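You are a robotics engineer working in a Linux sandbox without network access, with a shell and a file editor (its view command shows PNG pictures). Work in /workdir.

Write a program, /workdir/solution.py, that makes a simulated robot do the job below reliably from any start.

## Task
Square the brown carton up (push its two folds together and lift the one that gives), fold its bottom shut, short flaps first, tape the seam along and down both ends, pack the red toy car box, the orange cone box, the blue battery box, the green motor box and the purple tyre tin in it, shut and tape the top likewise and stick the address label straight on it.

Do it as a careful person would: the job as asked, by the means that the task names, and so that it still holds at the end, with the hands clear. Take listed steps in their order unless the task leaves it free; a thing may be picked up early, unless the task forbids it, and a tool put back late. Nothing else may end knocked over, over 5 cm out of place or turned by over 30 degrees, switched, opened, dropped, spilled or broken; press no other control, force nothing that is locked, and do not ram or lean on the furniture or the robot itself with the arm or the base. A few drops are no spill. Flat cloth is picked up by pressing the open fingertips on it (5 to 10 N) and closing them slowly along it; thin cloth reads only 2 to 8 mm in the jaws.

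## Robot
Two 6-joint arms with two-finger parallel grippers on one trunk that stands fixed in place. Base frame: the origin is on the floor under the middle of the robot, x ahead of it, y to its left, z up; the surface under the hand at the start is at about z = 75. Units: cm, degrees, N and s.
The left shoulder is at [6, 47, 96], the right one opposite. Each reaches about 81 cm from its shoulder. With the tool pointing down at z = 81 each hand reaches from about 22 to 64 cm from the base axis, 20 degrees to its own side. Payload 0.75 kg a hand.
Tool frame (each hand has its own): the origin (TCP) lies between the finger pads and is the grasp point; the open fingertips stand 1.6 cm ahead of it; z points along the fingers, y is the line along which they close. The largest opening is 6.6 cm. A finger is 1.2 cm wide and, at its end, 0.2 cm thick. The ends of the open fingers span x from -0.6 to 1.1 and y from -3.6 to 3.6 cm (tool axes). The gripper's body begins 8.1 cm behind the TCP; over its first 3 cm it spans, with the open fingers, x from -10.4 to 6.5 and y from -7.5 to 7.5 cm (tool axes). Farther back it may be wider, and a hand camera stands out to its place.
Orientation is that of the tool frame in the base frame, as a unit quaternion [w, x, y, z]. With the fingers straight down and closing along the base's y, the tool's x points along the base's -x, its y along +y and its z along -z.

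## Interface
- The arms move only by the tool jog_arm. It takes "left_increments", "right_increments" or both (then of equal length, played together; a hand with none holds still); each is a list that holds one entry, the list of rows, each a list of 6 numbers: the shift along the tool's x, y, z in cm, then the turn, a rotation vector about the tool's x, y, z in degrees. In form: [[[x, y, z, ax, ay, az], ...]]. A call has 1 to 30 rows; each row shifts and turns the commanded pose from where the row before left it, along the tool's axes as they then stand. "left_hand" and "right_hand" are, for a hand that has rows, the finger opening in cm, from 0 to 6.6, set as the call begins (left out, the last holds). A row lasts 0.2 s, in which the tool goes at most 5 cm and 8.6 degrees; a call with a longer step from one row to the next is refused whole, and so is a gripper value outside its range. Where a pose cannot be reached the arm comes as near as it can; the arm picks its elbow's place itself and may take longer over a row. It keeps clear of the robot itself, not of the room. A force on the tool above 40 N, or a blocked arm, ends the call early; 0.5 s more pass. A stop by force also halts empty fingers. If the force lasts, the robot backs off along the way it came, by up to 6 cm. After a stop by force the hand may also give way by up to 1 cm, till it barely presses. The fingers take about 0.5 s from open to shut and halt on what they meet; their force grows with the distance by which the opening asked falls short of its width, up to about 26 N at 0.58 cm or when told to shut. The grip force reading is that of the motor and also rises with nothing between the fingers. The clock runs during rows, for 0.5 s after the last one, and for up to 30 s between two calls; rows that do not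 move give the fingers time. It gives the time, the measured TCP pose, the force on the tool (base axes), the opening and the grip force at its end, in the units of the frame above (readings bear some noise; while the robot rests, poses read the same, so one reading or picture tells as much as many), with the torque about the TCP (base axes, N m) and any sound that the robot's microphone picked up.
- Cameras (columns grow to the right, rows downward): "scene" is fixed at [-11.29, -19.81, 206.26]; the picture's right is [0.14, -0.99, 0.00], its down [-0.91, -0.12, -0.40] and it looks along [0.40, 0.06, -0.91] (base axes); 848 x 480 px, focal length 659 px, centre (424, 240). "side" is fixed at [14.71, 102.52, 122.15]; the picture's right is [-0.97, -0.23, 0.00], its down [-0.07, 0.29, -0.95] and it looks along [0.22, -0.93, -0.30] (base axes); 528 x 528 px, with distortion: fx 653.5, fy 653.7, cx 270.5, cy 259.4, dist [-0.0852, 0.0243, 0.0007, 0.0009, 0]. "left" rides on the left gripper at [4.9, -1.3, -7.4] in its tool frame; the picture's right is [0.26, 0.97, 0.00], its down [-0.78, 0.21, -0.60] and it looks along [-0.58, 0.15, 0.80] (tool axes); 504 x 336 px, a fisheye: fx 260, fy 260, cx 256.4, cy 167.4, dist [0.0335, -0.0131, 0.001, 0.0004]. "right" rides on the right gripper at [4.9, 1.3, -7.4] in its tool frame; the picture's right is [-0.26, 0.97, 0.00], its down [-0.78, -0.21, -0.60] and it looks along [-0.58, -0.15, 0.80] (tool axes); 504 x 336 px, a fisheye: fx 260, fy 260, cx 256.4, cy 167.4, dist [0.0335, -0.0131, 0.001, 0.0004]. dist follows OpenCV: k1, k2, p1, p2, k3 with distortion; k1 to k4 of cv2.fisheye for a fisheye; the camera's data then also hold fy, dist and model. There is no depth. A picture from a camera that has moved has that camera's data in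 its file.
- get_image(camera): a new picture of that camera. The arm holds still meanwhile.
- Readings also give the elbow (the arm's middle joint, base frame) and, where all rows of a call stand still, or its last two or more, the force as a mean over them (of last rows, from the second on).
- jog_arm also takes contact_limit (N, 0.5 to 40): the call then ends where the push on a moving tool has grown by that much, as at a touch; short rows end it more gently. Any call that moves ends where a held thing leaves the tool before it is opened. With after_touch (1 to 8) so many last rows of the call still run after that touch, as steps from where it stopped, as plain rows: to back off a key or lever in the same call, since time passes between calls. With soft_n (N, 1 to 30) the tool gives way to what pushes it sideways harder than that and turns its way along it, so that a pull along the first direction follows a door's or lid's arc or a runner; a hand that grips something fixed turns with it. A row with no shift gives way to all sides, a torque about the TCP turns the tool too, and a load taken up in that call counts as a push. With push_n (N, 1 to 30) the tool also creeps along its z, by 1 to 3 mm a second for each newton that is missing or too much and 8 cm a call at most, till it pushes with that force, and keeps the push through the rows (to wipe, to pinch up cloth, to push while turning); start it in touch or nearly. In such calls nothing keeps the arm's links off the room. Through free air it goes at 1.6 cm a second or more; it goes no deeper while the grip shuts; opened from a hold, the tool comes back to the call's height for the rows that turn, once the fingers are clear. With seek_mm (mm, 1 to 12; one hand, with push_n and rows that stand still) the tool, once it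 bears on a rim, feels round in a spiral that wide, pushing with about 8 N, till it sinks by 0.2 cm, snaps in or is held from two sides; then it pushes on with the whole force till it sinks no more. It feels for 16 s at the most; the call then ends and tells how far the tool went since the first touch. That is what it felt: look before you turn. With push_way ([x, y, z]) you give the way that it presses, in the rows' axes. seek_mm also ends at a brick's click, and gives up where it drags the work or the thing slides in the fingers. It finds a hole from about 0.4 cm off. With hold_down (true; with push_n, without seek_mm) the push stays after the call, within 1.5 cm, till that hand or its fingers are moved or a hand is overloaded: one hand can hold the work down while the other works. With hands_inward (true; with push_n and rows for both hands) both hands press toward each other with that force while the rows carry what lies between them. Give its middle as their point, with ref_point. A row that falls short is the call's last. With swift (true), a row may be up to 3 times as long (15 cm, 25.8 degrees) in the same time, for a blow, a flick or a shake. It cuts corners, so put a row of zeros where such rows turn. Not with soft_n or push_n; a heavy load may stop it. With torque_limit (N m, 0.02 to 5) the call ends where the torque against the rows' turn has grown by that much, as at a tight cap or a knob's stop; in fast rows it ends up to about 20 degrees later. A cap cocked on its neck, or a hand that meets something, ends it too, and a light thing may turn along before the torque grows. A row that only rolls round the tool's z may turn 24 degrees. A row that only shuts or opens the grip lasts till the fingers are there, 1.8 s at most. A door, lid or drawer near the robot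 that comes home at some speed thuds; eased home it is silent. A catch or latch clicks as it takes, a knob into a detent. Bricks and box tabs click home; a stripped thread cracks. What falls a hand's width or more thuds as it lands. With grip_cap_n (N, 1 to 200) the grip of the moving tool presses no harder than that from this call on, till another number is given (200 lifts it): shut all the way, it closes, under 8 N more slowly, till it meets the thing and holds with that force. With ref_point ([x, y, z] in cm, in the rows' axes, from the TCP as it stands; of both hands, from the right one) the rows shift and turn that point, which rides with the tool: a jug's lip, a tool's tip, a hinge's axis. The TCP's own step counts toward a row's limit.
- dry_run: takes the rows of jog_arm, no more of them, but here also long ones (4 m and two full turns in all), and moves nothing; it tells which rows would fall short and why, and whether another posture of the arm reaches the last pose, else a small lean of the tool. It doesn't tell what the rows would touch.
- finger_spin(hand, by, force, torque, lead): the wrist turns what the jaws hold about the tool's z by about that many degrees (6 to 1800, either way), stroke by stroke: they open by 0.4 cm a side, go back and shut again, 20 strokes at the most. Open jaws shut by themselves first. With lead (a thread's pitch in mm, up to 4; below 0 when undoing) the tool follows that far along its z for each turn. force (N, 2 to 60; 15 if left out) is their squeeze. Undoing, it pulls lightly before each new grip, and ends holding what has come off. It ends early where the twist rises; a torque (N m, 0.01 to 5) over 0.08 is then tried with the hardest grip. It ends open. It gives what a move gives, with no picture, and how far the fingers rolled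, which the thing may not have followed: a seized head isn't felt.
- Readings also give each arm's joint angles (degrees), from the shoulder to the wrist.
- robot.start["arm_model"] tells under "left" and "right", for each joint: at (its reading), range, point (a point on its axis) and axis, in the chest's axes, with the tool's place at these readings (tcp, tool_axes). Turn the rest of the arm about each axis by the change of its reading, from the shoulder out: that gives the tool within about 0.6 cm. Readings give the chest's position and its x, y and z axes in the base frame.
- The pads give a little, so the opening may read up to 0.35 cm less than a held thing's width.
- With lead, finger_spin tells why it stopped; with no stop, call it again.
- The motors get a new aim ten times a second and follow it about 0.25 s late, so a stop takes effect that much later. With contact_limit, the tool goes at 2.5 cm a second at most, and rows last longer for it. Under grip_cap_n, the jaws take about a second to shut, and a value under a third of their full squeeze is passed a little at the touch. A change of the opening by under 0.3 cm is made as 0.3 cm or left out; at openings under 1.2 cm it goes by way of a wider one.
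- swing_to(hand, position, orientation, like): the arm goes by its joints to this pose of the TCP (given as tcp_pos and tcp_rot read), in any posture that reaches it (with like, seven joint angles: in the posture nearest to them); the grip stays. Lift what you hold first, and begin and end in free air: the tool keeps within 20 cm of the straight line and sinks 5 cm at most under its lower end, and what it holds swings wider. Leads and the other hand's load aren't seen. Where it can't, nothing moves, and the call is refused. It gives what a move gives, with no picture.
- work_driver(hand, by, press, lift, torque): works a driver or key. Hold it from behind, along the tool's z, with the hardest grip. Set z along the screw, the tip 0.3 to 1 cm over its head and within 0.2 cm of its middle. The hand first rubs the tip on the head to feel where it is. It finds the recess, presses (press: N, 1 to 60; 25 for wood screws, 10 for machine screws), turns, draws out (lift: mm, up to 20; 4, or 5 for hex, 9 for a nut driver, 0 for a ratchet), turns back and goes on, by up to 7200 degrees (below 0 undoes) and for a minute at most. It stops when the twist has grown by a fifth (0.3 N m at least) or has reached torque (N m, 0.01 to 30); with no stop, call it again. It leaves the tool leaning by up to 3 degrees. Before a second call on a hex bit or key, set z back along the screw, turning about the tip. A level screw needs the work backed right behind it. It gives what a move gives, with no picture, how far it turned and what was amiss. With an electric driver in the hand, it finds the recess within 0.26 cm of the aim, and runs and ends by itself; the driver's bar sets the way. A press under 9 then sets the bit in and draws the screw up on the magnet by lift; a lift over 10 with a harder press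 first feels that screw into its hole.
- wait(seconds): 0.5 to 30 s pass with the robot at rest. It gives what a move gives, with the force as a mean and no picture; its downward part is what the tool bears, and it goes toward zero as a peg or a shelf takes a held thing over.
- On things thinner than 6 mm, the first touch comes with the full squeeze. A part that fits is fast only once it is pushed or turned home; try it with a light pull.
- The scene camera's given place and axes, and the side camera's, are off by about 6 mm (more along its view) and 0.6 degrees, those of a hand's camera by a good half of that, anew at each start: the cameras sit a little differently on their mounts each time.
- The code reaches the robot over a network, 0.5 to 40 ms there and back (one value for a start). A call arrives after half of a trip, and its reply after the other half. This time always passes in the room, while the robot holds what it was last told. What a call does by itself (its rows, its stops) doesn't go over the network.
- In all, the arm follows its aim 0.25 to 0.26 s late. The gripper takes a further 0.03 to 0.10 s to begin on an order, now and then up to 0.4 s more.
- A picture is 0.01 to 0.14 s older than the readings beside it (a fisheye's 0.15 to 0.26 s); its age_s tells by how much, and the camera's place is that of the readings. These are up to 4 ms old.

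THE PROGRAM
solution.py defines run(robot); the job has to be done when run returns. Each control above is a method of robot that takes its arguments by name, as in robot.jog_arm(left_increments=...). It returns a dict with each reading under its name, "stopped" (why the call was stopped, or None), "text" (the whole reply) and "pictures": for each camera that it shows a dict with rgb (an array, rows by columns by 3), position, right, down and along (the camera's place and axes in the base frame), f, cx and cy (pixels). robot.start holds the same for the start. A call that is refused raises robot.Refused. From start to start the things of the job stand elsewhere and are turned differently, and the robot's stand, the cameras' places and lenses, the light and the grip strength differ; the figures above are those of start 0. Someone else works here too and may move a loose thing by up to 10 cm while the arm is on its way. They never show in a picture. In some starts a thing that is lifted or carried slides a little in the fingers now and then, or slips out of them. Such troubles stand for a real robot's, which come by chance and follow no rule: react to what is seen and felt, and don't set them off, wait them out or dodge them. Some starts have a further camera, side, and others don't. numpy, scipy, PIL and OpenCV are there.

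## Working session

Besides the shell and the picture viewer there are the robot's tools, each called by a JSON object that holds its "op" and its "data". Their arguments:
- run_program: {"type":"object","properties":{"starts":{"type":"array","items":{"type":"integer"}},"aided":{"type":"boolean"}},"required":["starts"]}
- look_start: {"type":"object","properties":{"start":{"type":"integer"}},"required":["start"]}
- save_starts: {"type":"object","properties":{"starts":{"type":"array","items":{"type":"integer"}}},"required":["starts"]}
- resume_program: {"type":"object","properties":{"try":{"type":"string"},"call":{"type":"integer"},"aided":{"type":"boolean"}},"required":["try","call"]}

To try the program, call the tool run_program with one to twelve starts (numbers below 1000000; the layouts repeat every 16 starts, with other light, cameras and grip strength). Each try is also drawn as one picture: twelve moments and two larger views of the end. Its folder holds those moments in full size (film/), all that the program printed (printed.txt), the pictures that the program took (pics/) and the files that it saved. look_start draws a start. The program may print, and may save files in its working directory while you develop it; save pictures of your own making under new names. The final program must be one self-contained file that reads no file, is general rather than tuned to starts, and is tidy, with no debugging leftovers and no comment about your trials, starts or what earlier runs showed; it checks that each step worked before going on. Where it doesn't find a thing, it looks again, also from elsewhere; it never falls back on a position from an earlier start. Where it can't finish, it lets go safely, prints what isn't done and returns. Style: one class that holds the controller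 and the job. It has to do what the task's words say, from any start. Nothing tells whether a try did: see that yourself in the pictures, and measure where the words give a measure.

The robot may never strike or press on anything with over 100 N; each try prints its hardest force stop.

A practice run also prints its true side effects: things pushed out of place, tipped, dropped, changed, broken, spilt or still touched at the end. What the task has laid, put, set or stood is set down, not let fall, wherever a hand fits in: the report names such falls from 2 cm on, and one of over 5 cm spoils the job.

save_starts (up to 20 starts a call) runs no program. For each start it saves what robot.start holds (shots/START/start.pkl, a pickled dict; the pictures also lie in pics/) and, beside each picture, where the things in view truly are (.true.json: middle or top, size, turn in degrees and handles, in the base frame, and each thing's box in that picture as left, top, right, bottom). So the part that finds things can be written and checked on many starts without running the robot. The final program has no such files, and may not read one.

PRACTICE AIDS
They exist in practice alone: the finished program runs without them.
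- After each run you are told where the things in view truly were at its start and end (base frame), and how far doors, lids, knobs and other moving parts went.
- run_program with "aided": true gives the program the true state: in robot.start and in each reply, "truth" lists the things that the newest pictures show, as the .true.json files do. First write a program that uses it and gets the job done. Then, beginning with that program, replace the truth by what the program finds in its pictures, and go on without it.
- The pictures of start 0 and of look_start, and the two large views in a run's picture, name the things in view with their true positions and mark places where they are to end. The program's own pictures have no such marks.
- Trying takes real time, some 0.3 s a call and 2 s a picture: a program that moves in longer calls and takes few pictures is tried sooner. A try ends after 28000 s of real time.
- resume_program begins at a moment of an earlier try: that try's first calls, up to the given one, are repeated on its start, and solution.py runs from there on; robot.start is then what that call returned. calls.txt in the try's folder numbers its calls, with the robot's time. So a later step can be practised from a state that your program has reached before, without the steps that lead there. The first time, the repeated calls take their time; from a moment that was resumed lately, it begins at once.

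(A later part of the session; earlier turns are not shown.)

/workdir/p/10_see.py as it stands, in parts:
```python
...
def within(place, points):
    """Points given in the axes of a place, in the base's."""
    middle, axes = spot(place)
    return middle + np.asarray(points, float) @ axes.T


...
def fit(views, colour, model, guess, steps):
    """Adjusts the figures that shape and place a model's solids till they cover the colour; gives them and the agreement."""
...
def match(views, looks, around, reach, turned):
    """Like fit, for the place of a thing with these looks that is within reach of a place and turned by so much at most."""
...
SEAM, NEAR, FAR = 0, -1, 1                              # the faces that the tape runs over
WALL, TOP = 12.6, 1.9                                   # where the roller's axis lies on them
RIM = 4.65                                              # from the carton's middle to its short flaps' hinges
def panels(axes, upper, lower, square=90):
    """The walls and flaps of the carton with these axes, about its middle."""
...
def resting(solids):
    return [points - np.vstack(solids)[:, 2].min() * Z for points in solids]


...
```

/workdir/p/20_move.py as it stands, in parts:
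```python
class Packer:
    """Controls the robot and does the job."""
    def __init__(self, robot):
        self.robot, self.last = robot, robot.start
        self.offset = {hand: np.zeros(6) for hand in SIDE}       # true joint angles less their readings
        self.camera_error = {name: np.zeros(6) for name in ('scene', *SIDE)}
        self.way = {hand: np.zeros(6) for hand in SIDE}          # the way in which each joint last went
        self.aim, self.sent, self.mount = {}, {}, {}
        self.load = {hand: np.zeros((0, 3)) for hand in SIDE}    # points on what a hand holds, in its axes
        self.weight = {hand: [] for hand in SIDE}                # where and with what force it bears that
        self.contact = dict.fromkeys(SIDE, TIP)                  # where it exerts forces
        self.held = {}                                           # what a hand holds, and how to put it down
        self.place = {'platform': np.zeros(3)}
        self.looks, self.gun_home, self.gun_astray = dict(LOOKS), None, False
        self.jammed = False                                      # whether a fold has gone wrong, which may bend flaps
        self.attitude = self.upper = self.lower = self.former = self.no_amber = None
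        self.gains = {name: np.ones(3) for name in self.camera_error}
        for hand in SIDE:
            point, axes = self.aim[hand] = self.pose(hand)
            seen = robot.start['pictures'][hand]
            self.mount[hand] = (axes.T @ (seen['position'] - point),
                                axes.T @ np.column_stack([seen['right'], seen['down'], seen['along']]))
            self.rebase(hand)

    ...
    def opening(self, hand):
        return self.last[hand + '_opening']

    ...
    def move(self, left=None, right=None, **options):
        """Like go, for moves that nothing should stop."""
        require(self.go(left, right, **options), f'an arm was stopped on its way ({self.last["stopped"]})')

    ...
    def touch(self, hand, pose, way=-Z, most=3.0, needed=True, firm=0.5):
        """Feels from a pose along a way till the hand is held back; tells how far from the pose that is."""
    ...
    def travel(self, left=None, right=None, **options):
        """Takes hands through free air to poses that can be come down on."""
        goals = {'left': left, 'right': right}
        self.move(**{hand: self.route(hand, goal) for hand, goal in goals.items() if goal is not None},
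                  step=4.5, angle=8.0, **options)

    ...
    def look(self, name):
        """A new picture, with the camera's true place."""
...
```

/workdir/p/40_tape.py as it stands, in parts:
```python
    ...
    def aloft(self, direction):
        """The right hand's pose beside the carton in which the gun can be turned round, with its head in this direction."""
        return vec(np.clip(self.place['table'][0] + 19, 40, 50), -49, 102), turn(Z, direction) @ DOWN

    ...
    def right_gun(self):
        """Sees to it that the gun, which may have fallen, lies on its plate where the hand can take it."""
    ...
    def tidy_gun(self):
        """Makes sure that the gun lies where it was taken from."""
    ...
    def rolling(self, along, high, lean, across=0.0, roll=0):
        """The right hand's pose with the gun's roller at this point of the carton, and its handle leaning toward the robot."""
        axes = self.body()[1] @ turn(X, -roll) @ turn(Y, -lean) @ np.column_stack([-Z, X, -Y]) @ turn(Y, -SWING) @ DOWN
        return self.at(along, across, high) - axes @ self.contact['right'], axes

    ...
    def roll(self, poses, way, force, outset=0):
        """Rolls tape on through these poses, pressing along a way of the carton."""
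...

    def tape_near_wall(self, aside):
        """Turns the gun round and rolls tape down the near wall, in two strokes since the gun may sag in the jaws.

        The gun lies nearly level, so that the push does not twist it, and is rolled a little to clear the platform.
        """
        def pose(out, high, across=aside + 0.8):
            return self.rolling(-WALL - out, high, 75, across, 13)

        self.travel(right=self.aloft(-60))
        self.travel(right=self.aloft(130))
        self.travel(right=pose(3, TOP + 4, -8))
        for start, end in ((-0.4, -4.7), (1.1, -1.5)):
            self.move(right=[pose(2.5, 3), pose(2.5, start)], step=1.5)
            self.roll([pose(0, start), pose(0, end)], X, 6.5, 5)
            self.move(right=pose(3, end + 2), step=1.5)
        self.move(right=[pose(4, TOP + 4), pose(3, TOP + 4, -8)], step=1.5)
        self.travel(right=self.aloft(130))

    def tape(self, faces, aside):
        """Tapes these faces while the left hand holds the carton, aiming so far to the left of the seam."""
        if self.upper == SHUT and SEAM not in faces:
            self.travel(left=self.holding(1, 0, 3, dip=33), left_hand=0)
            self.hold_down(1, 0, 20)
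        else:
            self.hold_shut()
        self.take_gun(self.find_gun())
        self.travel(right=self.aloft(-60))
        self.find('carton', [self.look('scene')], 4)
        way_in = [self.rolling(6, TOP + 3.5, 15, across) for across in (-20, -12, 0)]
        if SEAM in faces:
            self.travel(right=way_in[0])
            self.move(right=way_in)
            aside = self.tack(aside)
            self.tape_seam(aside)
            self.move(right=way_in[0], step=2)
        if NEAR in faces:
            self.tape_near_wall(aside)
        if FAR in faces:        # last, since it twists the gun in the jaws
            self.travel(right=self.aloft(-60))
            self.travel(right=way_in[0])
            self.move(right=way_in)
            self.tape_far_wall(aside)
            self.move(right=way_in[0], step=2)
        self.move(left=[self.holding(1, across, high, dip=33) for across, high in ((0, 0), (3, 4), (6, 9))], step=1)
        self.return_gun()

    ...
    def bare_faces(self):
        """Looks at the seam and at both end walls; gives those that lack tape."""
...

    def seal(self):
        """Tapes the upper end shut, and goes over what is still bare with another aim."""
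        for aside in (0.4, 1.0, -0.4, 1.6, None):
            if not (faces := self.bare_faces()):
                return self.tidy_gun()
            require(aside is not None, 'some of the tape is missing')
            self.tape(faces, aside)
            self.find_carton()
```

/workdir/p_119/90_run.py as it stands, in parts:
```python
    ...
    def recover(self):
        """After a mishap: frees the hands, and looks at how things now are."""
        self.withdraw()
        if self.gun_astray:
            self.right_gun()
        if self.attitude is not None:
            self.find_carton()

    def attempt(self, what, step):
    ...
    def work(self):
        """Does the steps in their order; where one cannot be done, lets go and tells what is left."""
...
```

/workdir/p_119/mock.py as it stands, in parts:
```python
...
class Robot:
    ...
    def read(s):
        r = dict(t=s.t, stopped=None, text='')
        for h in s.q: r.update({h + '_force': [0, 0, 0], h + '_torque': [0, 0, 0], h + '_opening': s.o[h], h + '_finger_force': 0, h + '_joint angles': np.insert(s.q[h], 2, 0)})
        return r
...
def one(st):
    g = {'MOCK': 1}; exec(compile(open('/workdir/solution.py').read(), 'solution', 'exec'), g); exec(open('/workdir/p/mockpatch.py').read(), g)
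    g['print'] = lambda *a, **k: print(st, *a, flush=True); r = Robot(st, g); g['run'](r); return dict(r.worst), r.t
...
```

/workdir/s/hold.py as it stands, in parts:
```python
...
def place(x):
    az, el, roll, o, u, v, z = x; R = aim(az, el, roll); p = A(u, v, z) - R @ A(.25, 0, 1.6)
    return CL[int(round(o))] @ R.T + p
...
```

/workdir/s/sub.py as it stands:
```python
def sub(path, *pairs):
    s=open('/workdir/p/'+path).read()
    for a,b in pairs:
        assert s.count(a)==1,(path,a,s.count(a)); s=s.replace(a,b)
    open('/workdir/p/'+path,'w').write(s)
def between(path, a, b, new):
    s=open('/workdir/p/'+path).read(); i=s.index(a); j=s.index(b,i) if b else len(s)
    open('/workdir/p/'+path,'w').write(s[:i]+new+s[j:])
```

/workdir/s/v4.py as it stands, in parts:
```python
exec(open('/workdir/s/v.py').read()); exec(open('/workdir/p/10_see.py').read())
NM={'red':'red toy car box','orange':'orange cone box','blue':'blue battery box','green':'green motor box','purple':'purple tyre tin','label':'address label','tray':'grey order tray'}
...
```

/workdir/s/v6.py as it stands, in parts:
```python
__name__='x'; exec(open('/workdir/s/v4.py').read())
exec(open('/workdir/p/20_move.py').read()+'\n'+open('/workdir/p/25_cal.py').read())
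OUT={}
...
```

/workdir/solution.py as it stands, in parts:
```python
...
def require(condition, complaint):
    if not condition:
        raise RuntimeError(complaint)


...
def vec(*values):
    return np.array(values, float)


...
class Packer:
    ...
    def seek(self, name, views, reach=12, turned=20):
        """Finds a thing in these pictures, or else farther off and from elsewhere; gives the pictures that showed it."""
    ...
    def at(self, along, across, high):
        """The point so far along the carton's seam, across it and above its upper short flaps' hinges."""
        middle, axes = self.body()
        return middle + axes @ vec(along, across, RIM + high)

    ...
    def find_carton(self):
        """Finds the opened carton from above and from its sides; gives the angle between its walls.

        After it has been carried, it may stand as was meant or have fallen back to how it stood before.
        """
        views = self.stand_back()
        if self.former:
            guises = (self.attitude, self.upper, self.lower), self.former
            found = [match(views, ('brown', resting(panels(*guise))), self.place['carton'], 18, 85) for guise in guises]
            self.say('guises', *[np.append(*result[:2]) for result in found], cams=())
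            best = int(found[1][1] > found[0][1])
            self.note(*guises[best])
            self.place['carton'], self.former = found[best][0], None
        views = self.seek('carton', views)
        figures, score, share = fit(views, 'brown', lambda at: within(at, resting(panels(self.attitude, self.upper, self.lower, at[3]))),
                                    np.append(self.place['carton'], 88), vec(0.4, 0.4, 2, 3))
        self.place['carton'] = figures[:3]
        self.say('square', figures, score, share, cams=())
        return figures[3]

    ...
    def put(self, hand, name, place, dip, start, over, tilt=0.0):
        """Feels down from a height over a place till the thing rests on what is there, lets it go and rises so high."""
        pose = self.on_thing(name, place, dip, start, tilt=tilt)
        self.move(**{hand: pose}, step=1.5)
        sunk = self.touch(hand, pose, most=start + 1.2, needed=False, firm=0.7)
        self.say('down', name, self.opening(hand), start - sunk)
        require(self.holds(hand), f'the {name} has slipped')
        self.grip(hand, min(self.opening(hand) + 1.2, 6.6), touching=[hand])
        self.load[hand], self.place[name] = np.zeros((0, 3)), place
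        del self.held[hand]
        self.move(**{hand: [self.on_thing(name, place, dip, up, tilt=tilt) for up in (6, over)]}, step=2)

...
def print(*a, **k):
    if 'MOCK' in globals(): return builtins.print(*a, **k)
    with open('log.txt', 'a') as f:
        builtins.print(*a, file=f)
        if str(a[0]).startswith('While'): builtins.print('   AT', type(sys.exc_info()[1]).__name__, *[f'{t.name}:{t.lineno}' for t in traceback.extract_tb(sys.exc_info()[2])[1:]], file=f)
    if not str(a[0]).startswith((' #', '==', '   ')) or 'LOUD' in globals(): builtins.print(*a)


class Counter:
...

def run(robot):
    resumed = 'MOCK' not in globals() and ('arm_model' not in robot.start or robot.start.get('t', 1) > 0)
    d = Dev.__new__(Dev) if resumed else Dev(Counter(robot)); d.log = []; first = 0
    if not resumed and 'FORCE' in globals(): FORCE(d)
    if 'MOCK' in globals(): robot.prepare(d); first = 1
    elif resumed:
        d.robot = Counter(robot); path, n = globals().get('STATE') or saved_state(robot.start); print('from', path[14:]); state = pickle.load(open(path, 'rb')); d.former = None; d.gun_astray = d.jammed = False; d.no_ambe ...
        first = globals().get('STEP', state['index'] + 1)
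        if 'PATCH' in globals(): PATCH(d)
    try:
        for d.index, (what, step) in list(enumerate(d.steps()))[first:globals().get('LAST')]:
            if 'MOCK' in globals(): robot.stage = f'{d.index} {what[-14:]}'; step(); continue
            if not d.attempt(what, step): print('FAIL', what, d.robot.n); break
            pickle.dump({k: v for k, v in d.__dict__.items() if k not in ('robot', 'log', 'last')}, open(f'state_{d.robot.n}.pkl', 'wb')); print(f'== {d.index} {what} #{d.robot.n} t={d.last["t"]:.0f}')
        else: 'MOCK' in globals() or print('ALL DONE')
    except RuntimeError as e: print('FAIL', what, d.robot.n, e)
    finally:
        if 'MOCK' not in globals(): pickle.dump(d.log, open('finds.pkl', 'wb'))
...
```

```bash
cd /workdir; cp -r p p_120; python - <<'E'
exec(open('s/sub.py').read())
between('40_tape.py','    def tape_near_wall','    def tape(self','''    def tape_near_wall(self, aside):
        """Turns the gun round and rolls tape down the near wall; a second stroke makes up for its sag in the jaws.

        The gun lies nearly level, so that the push does not twist it, and is rolled a little to clear the platform.
        """
        def pose(out, high, across=aside + 0.8):
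            return self.rolling(-WALL - out, high, 75, across, 13)

        def stroke(start, end):
            self.move(right=[pose(2.5, 3), pose(2.5, start)], step=1.5)
            self.roll([pose(0, start), pose(0, end)], X, 6.5, 5)
            sag = 6 * np.clip(self.opening('right') - 2.2, 0, 0.4)      # it prises the jaws apart as it sags
            self.move(right=pose(3, end + 2), step=1.5)
            return sag

        self.travel(right=self.aloft(-60))
        self.travel(right=self.aloft(130))
        self.travel(right=pose(3, TOP + 4, -8))
        stroke(1.1 + stroke(-0.1, -4.5), -1.5)
        self.move(right=[pose(4, TOP + 4), pose(3, TOP + 4, -8)], step=1.5)
        self.travel(right=self.aloft(130))

''')
s=open('p/40_tape.py').read()
s=s[:s.index('    def seal(self)')]+'''    def seal(self):
        """Tapes the upper end shut, and goes over what is still bare with another aim."""
        while faces := self.bare_faces():
            require(self.passes < len(ASIDES), 'some of the tape is missing')
            self.tape(faces, ASIDES[self.passes])
            self.passes += 1
            self.find_carton()
        self.passes = 0
        self.tidy_gun()
'''
s=s.replace("        stroke(1.1 + stroke(-0.1, -4.5), -1.5)\n","        sag = stroke(-0.1, -4.5)\n        stroke(1.1 + sag, -1.5)\n")
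open('p/40_tape.py','w').write(s)
sub('10_see.py',("WALL, TOP = 12.6, 1.9 ","ASIDES = (0.4, 1.0, -0.4, 1.6) * 2                      # how far to the left of the seam the gun is aimed, pass by pass\nWALL, TOP = 12.6, 1.9 "))
sub('20_move.py',("        self.attitude = self.upper =","        self.passes = 0                                          # of the gun over the upper end\n        self.attitude = self.upper ="))
sub('90_run.py',("""            self.right_gun()
""","""            self.right_gun()
        elif self.attitude is not None:
            self.seek('tape gun', [self.look('scene')])
"""))
E
cat > p/final.py <<'E'
import glob, re, ast, collections
s = ''.join(open(f).read() for f in sorted(glob.glob('/workdir/p/[0-9][0-9]_*.py')) if '95_' not in f)
s = ''.join(l for l in s.splitlines(True) if not re.match(r'\s*self\.(say|keep)\(', l))
for a, b in (("sunk = self.touch(hand, pose, most", "self.touch(hand, pose, most"),
             ("        figures, score, share = fit(views, 'brown', lambda at: within(at, resting(panels(self.attitude, self.upper, self.lower, at[3]))),\n                                    np.append(self.place['carton'], 88), vec(0.4, 0.4, 2, 3))\n",
              "        figures = fit(views, 'brown', lambda at: within(at, resting(panels(self.attitude, self.upper, self.lower, at[3]))),\n                      np.append(self.place['carton'], 88), vec(0.4, 0.4, 2, 3))[0]\n")):
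    assert a in s, a
    s = s.replace(a, b)
s = re.sub(r'\n+(    # -{20,})', r'\n\n\1', s)
s = re.sub(r'\n+(# -{20,})', r'\n\n\n\1', s)
s = s.rstrip() + '\n\n\ndef run(robot):\n    Packer(robot).work()\n'
open('/workdir/solution.py', 'w').write(s)
tree = ast.parse(s)
for fn in ast.walk(tree):
    if isinstance(fn, ast.FunctionDef):
        loads = {n.id for n in ast.walk(fn) if isinstance(n, ast.Name) and isinstance(n.ctx, ast.Load)}
        stores = {n.id for n in ast.walk(fn) if isinstance(n, ast.Name) and isinstance(n.ctx, ast.Store)} | {a.arg for a in fn.args.args}
        if stores - loads - {'_', 'self'}: print('unused in', fn.name, stores - loads - {'_', 'self'})
words = collections.Counter(re.findall(r'\w+', s))
print('once:', [n.name for n in ast.walk(tree) if isinstance(n, ast.FunctionDef) and words[n.name] < 2],
      [n.id for n in ast.walk(tree) if isinstance(n, ast.Name) and words[n.id] < 2 and n.id.isupper()])
methods = {n.name for n in ast.walk(tree) if isinstance(n, ast.FunctionDef)}
attrs = {n.attr for n in ast.walk(tree) if isinstance(n, ast.Attribute) and isinstance(n.value, ast.Name) and n.value.id == 'self' and isinstance(n.ctx, ast.Store)}
print('unknown:', {n.attr for n in ast.walk(tree) if isinstance(n, ast.Attribute) and isinstance(n.value, ast.Name) and n.value.id == 'self'} - methods - attrs)
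import builtins
g = {}; exec(s, g)
defined = set(g) | set(dir(builtins)) | methods | {n.id for n in ast.walk(tree) if isinstance(n, ast.Name) and isinstance(n.ctx, ast.Store)} | {a.arg for n in ast.walk(tree) if isinstance(n, (ast.FunctionDef, ast.Lambda)) for a in n.args.args + [x for x in (n.args.vararg, n.args.kwarg) if x]} | {'error'}
print('undefined:', {n.id for n in ast.walk(tree) if isinstance(n, ast.Name)} - defined)
print(len(s.splitlines()), 'lines, longest', max(map(len, s.splitlines())), 'truth' in s, 'open(' in s)
E
p/b; N=13 timeout 100 python p/mock.py 12 7 | cut -c1-130; python p/final.py; nproc; uptime
```

```text
1  the carton up lim=((11.5,l,5,978),7) arms=((8.1,975),7) room=((0.0,r,908,top),7) speed=((-10.0,l,1731),12)
2 standing it up lim=((28.3,r,4,1019),12) arms=((21.0,1019),12) room=((1.1,r,1015,plat),7) speed=((-11.3,r,1019),12)
3 ts bottom shut lim=((19.5,l,4,1117),7) arms=((0.7,1185),12) room=((9.3,l,1154,plat),7) speed=((-10.9,l,1149),12)
4 ing its bottom lim=((6.2,r,5,1454),12) arms=((1.5,1397),7) room=((-2.7,r,1266,tabl),7) speed=((-13.8,r,1418),12)
5 urning it over lim=((14.3,r,5,1016),7) arms=((14.6,1060),12) room=((1.7,l,1068,purp),12) speed=((-9.8,r,1023),7)
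6 ng the red box lim=((14.3,r,1,1568),12) arms=((20.0,1558),12) room=((0.4,r,1617,top),7) speed=((-11.0,r,1615),7)
7 the orange box lim=((17.8,l,1,1604),12) arms=((22.4,1558),12) room=((0.4,l,1604,top),7) speed=((-10.8,r,1558),7)
8 g the blue box lim=((14.9,l,1,1604),12) arms=((22.1,1558),12) room=((0.0,l,1565,tabl),12) speed=((-10.6,r,1558),7)
9  the green box lim=((10.4,r,4,1618),12) arms=((19.9,1558),7) room=((1.7,l,1575,top),7) speed=((-10.7,r,1558),7)
10 the purple tin lim=((19.0,l,1,1604),12) arms=((19.8,1558),7) room=((1.7,l,1575,top),7) speed=((-10.7,r,1558),7)
11 g its top shut lim=((20.1,l,4,1117),7) arms=((0.7,1168),12) room=((3.8,l,1154,plat),7) speed=((-11.8,l,1149),12)
12 taping its top lim=((13.8,l,1,1385),12) arms=((1.3,1397),12) room=((-2.7,r,1266,tabl),7) speed=((-14.5,r,1430),12)
13 g the label on lim=((15.1,l,3,1650),7) arms=((1.4,1683),12) room=((0.6,l,1652,tabl),7) speed=((-9.9,l,1648),7)
time 1116
once: ['__init__'] []
unknown: set()
undefined: set()
1747 lines, longest 140 False False
2
 17:17:57 up 20:22,  0 users,  load average: 0.73, 0.22, 0.14
```

```bash
cd /workdir; cp solution.py final_121.py; cp -r p p_121; tail -32 solution.py
```

```text
            self.right_gun()
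        elif self.attitude is not None:
            self.seek('tape gun', [self.look('scene')])
        if self.attitude is not None:
            self.find_carton()

    def attempt(self, what, step):
        """Does a step, beginning anew after each mishap; tells whether it got done."""
        for again in range(TRIES):
            try:
                if again:
                    self.recover()
                step()
                return True
            except Exception as error:
                print(f'While {what}: {error}')
        return False

    def work(self):
        """Does the steps in their order; where one cannot be done, lets go and tells what is left."""
        steps = self.steps()
        while steps and self.attempt(*steps[0]):
            del steps[0]
        if steps:
            self.attempt('letting go', self.withdraw)
            print('Not done:', ', '.join(what for what, _ in steps))
        else:
            print('The parcel is packed, taped and labelled.')


def run(robot):
    Packer(robot).work()
```

{"op": "run_program", "data": {"starts": [320,321,322,323,325,326,327,328,330,332,333,335]}}

```text
start 320: the program ran to its end; ended at 1340 s after 681 calls; force stops 0; side effects: red toy car box was let fall 3 cm into its place; picture: runs/121_start320/film.png
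truly, at the start (base frame, cm): brown carton middle [42.5, -19.2, 75.2], turned -86.0 degrees; red toy car box middle [32.7, 14.3, 77.2], turned -90.0 degrees; brown carton inside top [38.1, -19.5, 82.8], turned -86.0 degrees; orange cone box middle [40.1, 14.7, 77.0], turned -90.0 degrees; blue battery box middle [47.0, 11.5, 77.2], turned -90.0 degrees; green motor box middle [41.1, 3.5, 76.9], turned -90.0 degrees; purple tyre tin middle [33.1, 3.1, 77.2], turned -90.0 degrees; address label middle [62.0, 3.2, 82.5], turned -94.0 degrees; brown carton left bottom flap middle [33.8, -16.3, 75.8], turned to 0.0 degrees (shut 90.0, open 0.0); brown carton front bottom flap middle [33.6, -19.9, 75.2], turned to 0.0 degrees (shut 90.0, open 0.0); brown carton left wall middle [42.2, -15.7, 75.8], turned to 2.0 degrees (shut 90.0, open 0.0); brown carton back bottom flap middle [34.8, -34.8, 76.1], turned to 0.0 degrees (shut 90.0, open 0.0); brown carton back wall middle [43.7, -34.1, 76.1], turned to 178.0 degrees (shut 90.0, open 0.0); brown carton left top flap middle [50.7, -15.0, 75.8], turned to 0.0 degrees (shut 90.0, open 0.0); brown carton front top flap middle [51.4, -18.5, 75.2], turned to 0.0 degrees (shut 90.0, open 0.0); brown carton right bottom flap middle [35.5, -38.3, 75.4], turned to -0.0 degrees (shut 90.0, open 0.0)
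truly, at the end (base frame, cm): brown carton middle [43.0, -8.5, 80.2], turned -13.0 degrees; red toy car box middle [47.4, -14.7, 77.5], turned -101.0 degrees; brown carton inside top [41.3, -16.0, 75.8], turned -13.0 degrees; orange cone box middle [37.2, -11.5, 77.3], turned 77.0 degrees; blue battery box middle [42.6, -11.7, 77.1], turned 78.0 degrees; green motor box middle [35.4, -18.8, 77.2], turned 77.0 degrees; purple tyre tin middle [41.0, -20.3, 77.1], turned 161.0 degrees; address label middle [42.3, -13.1, 85.5], turned -103.0 degrees; brown carton left top flap middle [34.2, -14.3, 84.9], turned to 90.0 degrees (shut 90.0, open 0.0); brown carton left wall middle [30.5, -13.6, 80.2], turned to 88.9 degrees (shut 90.0, open 0.0); brown carton back top flap middle [40.7, -19.8, 85.3], turned to 89.5 degrees (shut 90.0, open 0.0); brown carton back wall middle [39.8, -23.6, 80.2], turned to 91.1 degrees (shut 90.0, open 0.0); brown carton left bottom flap middle [34.2, -14.3, 75.5], turned to 89.7 degrees (shut 90.0, open 0.0); brown carton front top flap middle [42.2, -12.2, 85.3], turned to 90.3 degrees (shut 90.0, open 0.0); brown carton back bottom flap middle [40.7, -19.8, 75.2], turned to 90.0 degrees (shut 90.0, open 0.0)
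truly, parts that move: brown carton left bottom flap turns from 90 (shut) to 0 (open) degrees: 0 at the start, 0 to 106.4 on the way, 89.7 at the end; brown carton front bottom flap turns from 90 (shut) to 0 (open) degrees: 0 at the start, -2.5 to 90.4 on the way, 90 at the end; brown carton left wall turns from 90 (shut) to 0 (open) degrees: 2 at the start, 2 to 92 on the way, 88.9 at the end; brown carton back bottom flap turns from 90 (shut) to 0 (open) degrees: 0 at the start, -2.7 to 90.4 on the way, 90 at the end; brown carton back wall turns from 90 (shut) to 0 (open) degrees: 178 at the start, 88 to 178 on the way, 91.1 at the end; brown carton left top flap turns from 90 (shut) to 0 (open) degrees: 0 at the start, 0 to 114.8 on the way, 90 at the end; brown carton front top flap turns from 90 (shut) to 0 (open) degrees: 0 at the start, -2.6 to 90.4 on the way, 90.3 at the end; brown carton right bottom flap turns from 90 (shut) to 0 (open) degrees: -0 at the start, -0 to 109.3 on the way, 89.7 at the end
The parcel is packed, taped and labelled.

start 321: the program ran to its end; ended at 1392 s after 718 calls; force stops 0; side effects: none; picture: runs/121_start321/film.png
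truly, at the start (base frame, cm): brown carton middle [43.8, -6.8, 75.2], turned -79.0 degrees; red toy car box middle [37.7, 29.3, 77.2], turned -90.0 degrees; brown carton inside top [39.5, -7.7, 82.8], turned -79.0 degrees; orange cone box middle [45.1, 29.7, 77.0], turned -90.0 degrees; blue battery box middle [52.0, 26.5, 77.2], turned -90.0 degrees; green motor box middle [46.1, 18.5, 76.9], turned -90.0 degrees; purple tyre tin middle [38.1, 18.1, 77.2], turned -90.0 degrees; address label middle [65.2, 17.9, 82.5], turned -93.0 degrees; brown carton left bottom flap middle [34.8, -5.0, 75.8], turned to 0.0 degrees (shut 90.0, open 0.0); brown carton front bottom flap middle [35.1, -8.5, 75.2], turned to 0.0 degrees (shut 90.0, open 0.0); grey order tray middle [44.5, 24.5, 75.6], turned -90.0 degrees; brown carton left wall middle [43.2, -3.4, 75.8], turned to 2.0 degrees (shut 90.0, open 0.0); brown carton back bottom flap middle [38.1, -23.2, 76.1], turned to 0.0 degrees (shut 90.0, open 0.0); brown carton back wall middle [46.8, -21.5, 76.1], turned to 178.0 degrees (shut 90.0, open 0.0); brown carton left top flap middle [51.5, -1.7, 75.8], turned to 0.0 degrees (shut 90.0, open 0.0); brown carton front top flap middle [52.6, -5.1, 75.2], turned to 0.0 degrees (shut 90.0, open 0.0)
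truly, at the end (base frame, cm): brown carton middle [42.8, -3.9, 80.2], turned -10.0 degrees; red toy car box middle [48.0, -9.5, 77.5], turned 78.0 degrees; brown carton inside top [41.5, -11.5, 75.8], turned -10.0 degrees; orange cone box middle [36.5, -7.0, 77.3], turned 76.0 degrees; blue battery box middle [42.7, -7.4, 77.1], turned -99.0 degrees; green motor box middle [35.5, -15.1, 77.2], turned -103.0 degrees; purple tyre tin middle [41.1, -16.3, 77.1], turned -39.0 degrees; address label middle [41.7, -9.3, 85.5], turned -99.0 degrees; brown carton left top flap middle [34.4, -10.2, 84.9], turned to 89.8 degrees (shut 90.0, open 0.0); brown carton left wall middle [30.6, -9.6, 80.2], turned to 89.3 degrees (shut 90.0, open 0.0); brown carton back top flap middle [41.1, -15.3, 85.3], turned to 90.1 degrees (shut 90.0, open 0.0); brown carton back wall middle [40.4, -19.1, 80.2], turned to 90.7 degrees (shut 90.0, open 0.0); brown carton left bottom flap middle [34.4, -10.2, 75.5], turned to 89.7 degrees (shut 90.0, open 0.0); brown carton front top flap middle [42.2, -7.7, 85.3], turned to 90.0 degrees (shut 90.0, open 0.0)
truly, parts that move: brown carton left bottom flap turns from 90 (shut) to 0 (open) degrees: 0 at the start, 0 to 108.5 on the way, 89.7 at the end; brown carton front bottom flap turns from 90 (shut) to 0 (open) degrees: 0 at the start, -3.3 to 90.3 on the way, 90 at the end; brown carton left wall turns from 90 (shut) to 0 (open) degrees: 2 at the start, 2 to 91.4 on the way, 89.3 at the end; brown carton back bottom flap turns from 90 (shut) to 0 (open) degrees: 0 at the start, -1.5 to 90.4 on the way, 90 at the end; brown carton back wall turns from 90 (shut) to 0 (open) degrees: 178 at the start, 88.6 to 178 on the way, 90.7 at the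 end; brown carton left top flap turns from 90 (shut) to 0 (open) degrees: 0 at the start, 0 to 110.1 on the way, 89.8 at the end; brown carton front top flap turns from 90 (shut) to 0 (open) degrees: 0 at the start, -4 to 90.3 on the way, 90 at the end; brown carton right bottom flap turns from 90 (shut) to 0 (open) degrees: -0 at the start, -0 to 109.4 on the way, 89.7 at the end
The parcel is packed, taped and labelled.

start 322: the program ran to its end; ended at 353 s after 176 calls; force stops 0; side effects: none; picture: runs/121_start322/film.png
truly, at the start (base frame, cm): brown carton middle [37.9, -3.6, 75.2], turned -80.0 degrees; red toy car box middle [27.7, 29.3, 77.2], turned -90.0 degrees; brown carton inside top [33.5, -4.4, 82.8], turned -80.0 degrees; orange cone box middle [35.1, 29.7, 77.0], turned -90.0 degrees; blue battery box middle [42.0, 26.5, 77.2], turned -90.0 degrees; green motor box middle [36.1, 18.5, 76.9], turned -90.0 degrees; purple tyre tin middle [28.1, 18.1, 77.2], turned -90.0 degrees; address label middle [53.8, 16.8, 82.5], turned -90.0 degrees; brown carton left wall middle [37.3, -0.2, 75.8], turned to 2.0 degrees (shut 90.0, open 0.0); brown carton left bottom flap middle [29.0, -1.6, 75.8], turned to 0.0 degrees (shut 90.0, open 0.0); brown carton front bottom flap middle [29.2, -5.1, 75.2], turned to 0.0 degrees (shut 90.0, open 0.0); brown carton back wall middle [40.5, -18.4, 76.1], turned to 178.0 degrees (shut 90.0, open 0.0); brown carton back bottom flap middle [31.7, -19.9, 76.1], turned to 0.0 degrees (shut 90.0, open 0.0); brown carton left top flap middle [45.7, 1.3, 75.8], turned to 0.0 degrees (shut 90.0, open 0.0); brown carton front top flap middle [46.7, -2.1, 75.2], turned to 0.0 degrees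 (shut 90.0, open 0.0); brown carton right wall middle [41.1, -21.9, 75.4], turned to 2.0 degrees (shut 90.0, open 0.0)
truly, at the end (base frame, cm): brown carton middle [44.3, 9.7, 75.2], turned -95.0 degrees; red toy car box middle [29.6, 38.1, 77.2], turned -91.0 degrees; brown carton inside top [39.9, 10.0, 82.8], turned -95.0 degrees; orange cone box middle [37.0, 38.2, 77.0], turned -92.0 degrees; blue battery box middle [43.8, 34.8, 77.2], turned -93.0 degrees; green motor box middle [37.5, 27.1, 76.9], turned -93.0 degrees; purple tyre tin middle [29.9, 26.9, 77.2], turned -91.0 degrees; address label middle [56.4, 25.7, 82.5], turned -95.0 degrees; grey order tray middle [36.3, 33.5, 75.6], turned -92.0 degrees; brown carton left bottom flap middle [36.2, 13.9, 75.9], turned to -1.2 degrees (shut 90.0, open 0.0); brown carton right bottom flap middle [34.3, -8.0, 75.4], turned to 0.2 degrees (shut 90.0, open 0.0); brown carton front bottom flap middle [35.5, 10.4, 75.3], turned to 1.2 degrees (shut 90.0, open 0.0)
truly, parts that move: brown carton left wall turns from 90 (shut) to 0 (open) degrees: 2 at the start, 2 to 2 on the way, 2 at the end; brown carton left bottom flap turns from 90 (shut) to 0 (open) degrees: 0 at the start, -1.5 to 1 on the way, -1.2 at the end; brown carton front bottom flap turns from 90 (shut) to 0 (open) degrees: 0 at the start, -0.8 to 2 on the way, 1.2 at the end; brown carton back wall turns from 90 (shut) to 0 (open) degrees: 178 at the start, 178 to 178 on the way, 178 at the end; brown carton back bottom flap turns from 90 (shut) to 0 (open) degrees: 0 at the start, 0 to 0.2 on the way, 0.2 at the end; brown carton left top flap turns from 90 (shut) to 0 (open) degrees: 0 at the start, -1.7 to 1.1 on the way, -1.2 at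 the end; brown carton front top flap turns from 90 (shut) to 0 (open) degrees: 0 at the start, 0 to 2 on the way, 2 at the end; brown carton right wall turns from 90 (shut) to 0 (open) degrees: 2 at the start, 2 to 2 on the way, 2 at the end
While standing it up: the flap is not between the fingers
While standing it up: the carton has been moved
While standing it up: the flap is not between the fingers
While standing it up: the flap is not between the fingers
While standing it up: the carton has been moved
Not done: standing it up, folding its bottom shut, taping its bottom, turning it over, packing the red box, packing the orange box, packing the blue box, packing the green box, packing the purple tin, folding its top shut, taping its top, sticking the label on

start 323: the program ran to its end; ended at 1545 s after 797 calls; force stops 0; side effects: none; picture: runs/121_start323/film.png
truly, at the start (base frame, cm): brown carton middle [38.3, -6.0, 75.2], turned -101.0 degrees; red toy car box middle [32.7, 24.3, 77.2], turned -90.0 degrees; brown carton inside top [33.9, -5.2, 82.8], turned -101.0 degrees; orange cone box middle [40.1, 24.7, 77.0], turned -90.0 degrees; blue battery box middle [47.0, 21.5, 77.2], turned -90.0 degrees; green motor box middle [41.1, 13.5, 76.9], turned -90.0 degrees; purple tyre tin middle [33.1, 13.1, 77.2], turned -90.0 degrees; address label middle [59.4, 12.7, 82.5], turned -82.0 degrees; brown carton left wall middle [39.0, -2.6, 75.8], turned to 2.0 degrees (shut 90.0, open 0.0); brown carton left bottom flap middle [30.6, -0.9, 75.8], turned to 0.0 degrees (shut 90.0, open 0.0); brown carton front bottom flap middle [29.6, -4.3, 75.2], turned to 0.0 degrees (shut 90.0, open 0.0); grey order tray middle [39.5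, 19.5, 75.6], turned -90.0 degrees; brown carton left top flap middle [47.3, -4.2, 75.8], turned to 0.0 degrees (shut 90.0, open 0.0); brown carton front top flap middle [47.0, -7.7, 75.2], turned to 0.0 degrees (shut 90.0, open 0.0); brown carton back wall middle [35.4, -20.7, 76.1], turned to 178.0 degrees (shut 90.0, open 0.0); brown carton back bottom flap middle [26.7, -19.0, 76.1], turned to 0.0 degrees (shut 90.0, open 0.0)
truly, at the end (base frame, cm): brown carton middle [40.5, -5.3, 80.2], turned -8.0 degrees; red toy car box middle [45.1, -10.7, 77.5], turned -94.0 degrees; brown carton inside top [39.4, -12.9, 75.8], turned -8.0 degrees; orange cone box middle [34.7, -8.5, 77.3], turned 81.0 degrees; blue battery box middle [40.2, -8.9, 77.1], turned -96.0 degrees; green motor box middle [33.5, -16.3, 77.2], turned 82.0 degrees; purple tyre tin middle [39.2, -17.1, 77.1], turned 118.0 degrees; address label middle [40.1, -10.7, 85.5], turned -98.0 degrees; brown carton left top flap middle [32.2, -11.9, 84.9], turned to 90.0 degrees (shut 90.0, open 0.0); brown carton left wall middle [28.5, -11.4, 80.2], turned to 89.0 degrees (shut 90.0, open 0.0); brown carton back top flap middle [39.1, -16.8, 85.3], turned to 89.8 degrees (shut 90.0, open 0.0); brown carton back wall middle [38.6, -20.6, 80.2], turned to 91.0 degrees (shut 90.0, open 0.0); brown carton left bottom flap middle [32.2, -11.9, 75.5], turned to 89.7 degrees (shut 90.0, open 0.0); brown carton front top flap middle [39.9, -9.1, 85.3], turned to 90.3 degrees (shut 90.0, open 0.0); grey order tray middle [39.5, 19.5, 75.6], turned -90.0 degrees; brown carton back bottom flap middle [39.1, -16.8, 75.2], turned to 90.0 degrees (shut 90.0, open 0.0)
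truly, parts that move: brown carton left wall turns from 90 (shut) to 0 (open) degrees: 2 at the start, 2 to 93.4 on the way, 89 at the end; brown carton left bottom flap turns from 90 (shut) to 0 (open) degrees: 0 at the start, 0 to 108.4 on the way, 89.7 at the end; brown carton front bottom flap turns from 90 (shut) to 0 (open) degrees: 0 at the start, -2.4 to 90.4 on the way, 90 at the end; brown carton left top flap turns from 90 (shut) to 0 (open) degrees: 0 at the start, 0 to 110.6 on the way, 90 at the end; brown carton front top flap turns from 90 (shut) to 0 (open) degrees: 0 at the start, -3.1 to 90.4 on the way, 90.3 at the end; brown carton back wall turns from 90 (shut) to 0 (open) degrees: 178 at the start, 86.6 to 178 on the way, 91 at the end; brown carton back bottom flap turns from 90 (shut) to 0 (open) degrees: 0 at the start, -2.4 to 90.4 on the way, 90 at the end; brown carton right bottom flap turns from 90 (shut) to 0 (open) degrees: -0 at the start, -0 to 110.2 on the way, 89.7 at the end
While packing the red box: the red box is not between the fingers
The parcel is packed, taped and labelled.

start 325: the program ran to its end; ended at 1115 s after 604 calls; force stops 0; side effects: none; picture: runs/121_start325/film.png
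truly, at the start (base frame, cm): red toy car box middle [37.7, 19.3, 77.2], turned -90.0 degrees; brown carton inside top [41.5, -14.0, 82.8], turned -85.0 degrees; orange cone box middle [45.1, 19.7, 77.0], turned -90.0 degrees; blue battery box middle [52.0, 16.5, 77.2], turned -90.0 degrees; green motor box middle [46.1, 8.5, 76.9], turned -90.0 degrees; purple tyre tin middle [38.1, 8.1, 77.2], turned -90.0 degrees; address label middle [62.8, 7.4, 82.5], turned -91.0 degrees; brown carton left bottom flap middle [37.2, -10.9, 75.8], turned to 0.0 degrees (shut 90.0, open 0.0); brown carton front bottom flap middle [37.1, -14.4, 75.2], turned to 0.0 degrees (shut 90.0, open 0.0); brown carton left wall middle [45.7, -10.1, 75.8], turned to 2.0 degrees (shut 90.0, open 0.0); brown carton back bottom flap middle [38.5, -29.3, 76.1], turned to 0.0 degrees (shut 90.0, open 0.0); brown carton back wall middle [47.3, -28.5, 76.1], turned to 178.0 degrees (shut 90.0, open 0.0); brown carton right bottom flap middle [39.2, -32.8, 75.4], turned to -0.0 degrees (shut 90.0, open 0.0); brown carton left top flap middle [54.1, -9.3, 75.8], turned to 0.0 degrees (shut 90.0, open 0.0); brown carton front top flap middle [54.8, -12.8, 75.2], turned to 0.0 degrees (shut 90.0, open 0.0); brown carton right wall middle [47.7, -32.0, 75.4], turned to 2.0 degrees (shut 90.0, open 0.0)
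truly, at the end (base frame, cm): brown carton middle [38.2, -19.4, 80.2], turned 3.0 degrees; red toy car box middle [44.0, -23.9, 77.6], turned 95.0 degrees; brown carton inside top [38.6, -27.1, 75.9], turned 3.0 degrees; orange cone box middle [33.2, -23.6, 77.4], turned 92.0 degrees; blue battery box middle [38.7, -22.6, 77.2], turned 93.0 degrees; green motor box middle [46.1, 8.5, 76.9], turned -90.0 degrees; purple tyre tin middle [38.1, 8.1, 77.2], turned -90.0 degrees; address label middle [62.8, 7.4, 82.5], turned -91.0 degrees; brown carton left top flap middle [27.7, -27.5, 88.8], turned to 0.0 degrees (shut 90.0, open 0.0); brown carton left wall middle [27.7, -27.6, 80.3], turned to 87.4 degrees (shut 90.0, open 0.0); brown carton front top flap middle [38.2, -19.2, 89.1], turned to -0.8 degrees (shut 90.0, open 0.0); brown carton back top flap middle [39.6, -34.7, 89.3], turned to -1.4 degrees (shut 90.0, open 0.0); brown carton left bottom flap middle [31.5, -27.3, 75.6], turned to 89.7 degrees (shut 90.0, open 0.0); brown carton back wall middle [39.6, -34.7, 80.4], turned to 92.6 degrees (shut 90.0, open 0.0); brown carton front bottom flap middle [38.4, -23.3, 75.2], turned to 90.0 degrees (shut 90.0, open 0.0); brown carton back bottom flap middle [39.4, -30.9, 75.3], turned to 89.4 degrees (shut 90.0, open 0.0)
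truly, parts that move: brown carton left bottom flap turns from 90 (shut) to 0 (open) degrees: 0 at the start, 0 to 109.6 on the way, 89.7 at the end; brown carton front bottom flap turns from 90 (shut) to 0 (open) degrees: 0 at the start, -3.5 to 90.3 on the way, 90 at the end; brown carton left wall turns from 90 (shut) to 0 (open) degrees: 2 at the start, 2 to 91.6 on the way, 87.4 at the end; brown carton back bottom flap turns from 90 (shut) to 0 (open) degrees: 0 at the start, -1.5 to 90.3 on the way, 89.4 at the end; brown carton back wall turns from 90 (shut) to 0 (open) degrees: 178 at the start, 88.4 to 178 on the way, 92.6 at the end; brown carton right bottom flap turns from 90 (shut) to 0 (open) degrees: -0 at the start, -0 to 110.1 on the way, 89.7 at the end; brown carton left top flap turns from 90 (shut) to 0 (open) degrees: 0 at the start, 0 to 0 on the way, 0 at the end; brown carton front top flap turns from 90 (shut) to 0 (open) degrees: 0 at the start, -2.7 to 2.1 on the way, -0.8 at the end
While packing the blue box: the blue box is not to be seen
While packing the blue box: the blue box is not to be seen
While packing the blue box: the blue box is not to be seen
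While packing the blue box: the blue box is not to be seen
While packing the blue box: the blue box is not to be seen
Not done: packing the blue box, packing the green box, packing the purple tin, folding its top shut, taping its top, sticking the label on

start 326: the program ran to its end; ended at 1346 s after 698 calls; force stops 0; side effects: none; picture: runs/121_start326/film.png
truly, at the start (base frame, cm): brown carton middle [43.0, -10.9, 75.2], turned -114.0 degrees; red toy car box middle [32.7, 24.3, 77.2], turned -90.0 degrees; brown carton inside top [39.0, -9.1, 82.8], turned -114.0 degrees; orange cone box middle [40.1, 24.7, 77.0], turned -90.0 degrees; blue battery box middle [47.0, 21.5, 77.2], turned -90.0 degrees; green motor box middle [41.1, 13.5, 76.9], turned -90.0 degrees; purple tyre tin middle [33.1, 13.1, 77.2], turned -90.0 degrees; address label middle [58.3, 13.8, 82.5], turned -91.0 degrees; brown carton left bottom flap middle [36.7, -4.3, 75.8], turned to 0.0 degrees (shut 90.0, open 0.0); brown carton front bottom flap middle [34.9, -7.3, 75.2], turned to 0.0 degrees (shut 90.0, open 0.0); brown carton left wall middle [44.4, -7.6, 75.8], turned to 2.0 degrees (shut 90.0, open 0.0); grey order tray middle [39.5, 19.5, 75.6], turned -90.0 degrees; brown carton back bottom flap middle [28.9, -21.1, 76.1], turned to 0.0 degrees (shut 90.0, open 0.0); brown carton back wall middle [37.1, -24.6, 76.1], turned to 178.0 degrees (shut 90.0, open 0.0); brown carton left top flap middle [52.2, -11.0, 75.8], turned to 0.0 degrees (shut 90.0, open 0.0); brown carton right bottom flap middle [27.9, -24.4, 75.4], turned to -0.0 degrees (shut 90.0, open 0.0)
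truly, at the end (base frame, cm): brown carton middle [42.7, -4.5, 80.2], turned -15.0 degrees; red toy car box middle [47.5, -10.5, 77.5], turned -105.0 degrees; brown carton inside top [40.7, -11.9, 75.8], turned -15.0 degrees; orange cone box middle [36.1, -7.0, 77.3], turned 72.0 degrees; blue battery box middle [42.1, -7.7, 77.1], turned 76.0 degrees; green motor box middle [34.5, -14.5, 77.2], turned 74.0 degrees; purple tyre tin middle [40.3, -15.7, 77.1], turned 92.0 degrees; address label middle [41.7, -9.9, 85.6], turned -105.0 degrees; brown carton left top flap middle [34.0, -9.9, 84.9], turned to 90.0 degrees (shut 90.0, open 0.0); brown carton left wall middle [30.2, -9.1, 80.2], turned to 87.4 degrees (shut 90.0, open 0.0); brown carton back top flap middle [40.4, -15.8, 85.3], turned to 89.5 degrees (shut 90.0, open 0.0); brown carton back wall middle [39.4, -19.5, 80.2], turned to 92.6 degrees (shut 90.0, open 0.0); brown carton left bottom flap middle [34.0, -9.9, 75.5], turned to 89.7 degrees (shut 90.0, open 0.0); grey order tray middle [39.5, 19.5, 75.6], turned -90.0 degrees; brown carton front top flap middle [41.7, -8.2, 85.3], turned to 90.3 degrees (shut 90.0, open 0.0)
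truly, parts that move: brown carton left bottom flap turns from 90 (shut) to 0 (open) degrees: 0 at the start, 0 to 105.2 on the way, 89.7 at the end; brown carton front bottom flap turns from 90 (shut) to 0 (open) degrees: 0 at the start, -3.2 to 90.4 on the way, 90 at the end; brown carton left wall turns from 90 (shut) to 0 (open) degrees: 2 at the start, 2 to 92.1 on the way, 87.4 at the end; brown carton back bottom flap turns from 90 (shut) to 0 (open) degrees: 0 at the start, -1.5 to 90.3 on the way, 90 at the end; brown carton back wall turns from 90 (shut) to 0 (open) degrees: 178 at the start, 87.9 to 178 on the way, 92.6 at the end; brown carton left top flap turns from 90 (shut) to 0 (open) degrees: 0 at the start, 0 to 112.4 on the way, 90 at the end; brown carton right bottom flap turns from 90 (shut) to 0 (open) degrees: -0 at the start, -0 to 109.4 on the way, 89.7 at the end; brown carton right wall turns from 90 (shut) to 0 (open) degrees: 2 at the start, 2 to 92.1 on the way, 87.4 at the end
The parcel is packed, taped and labelled.

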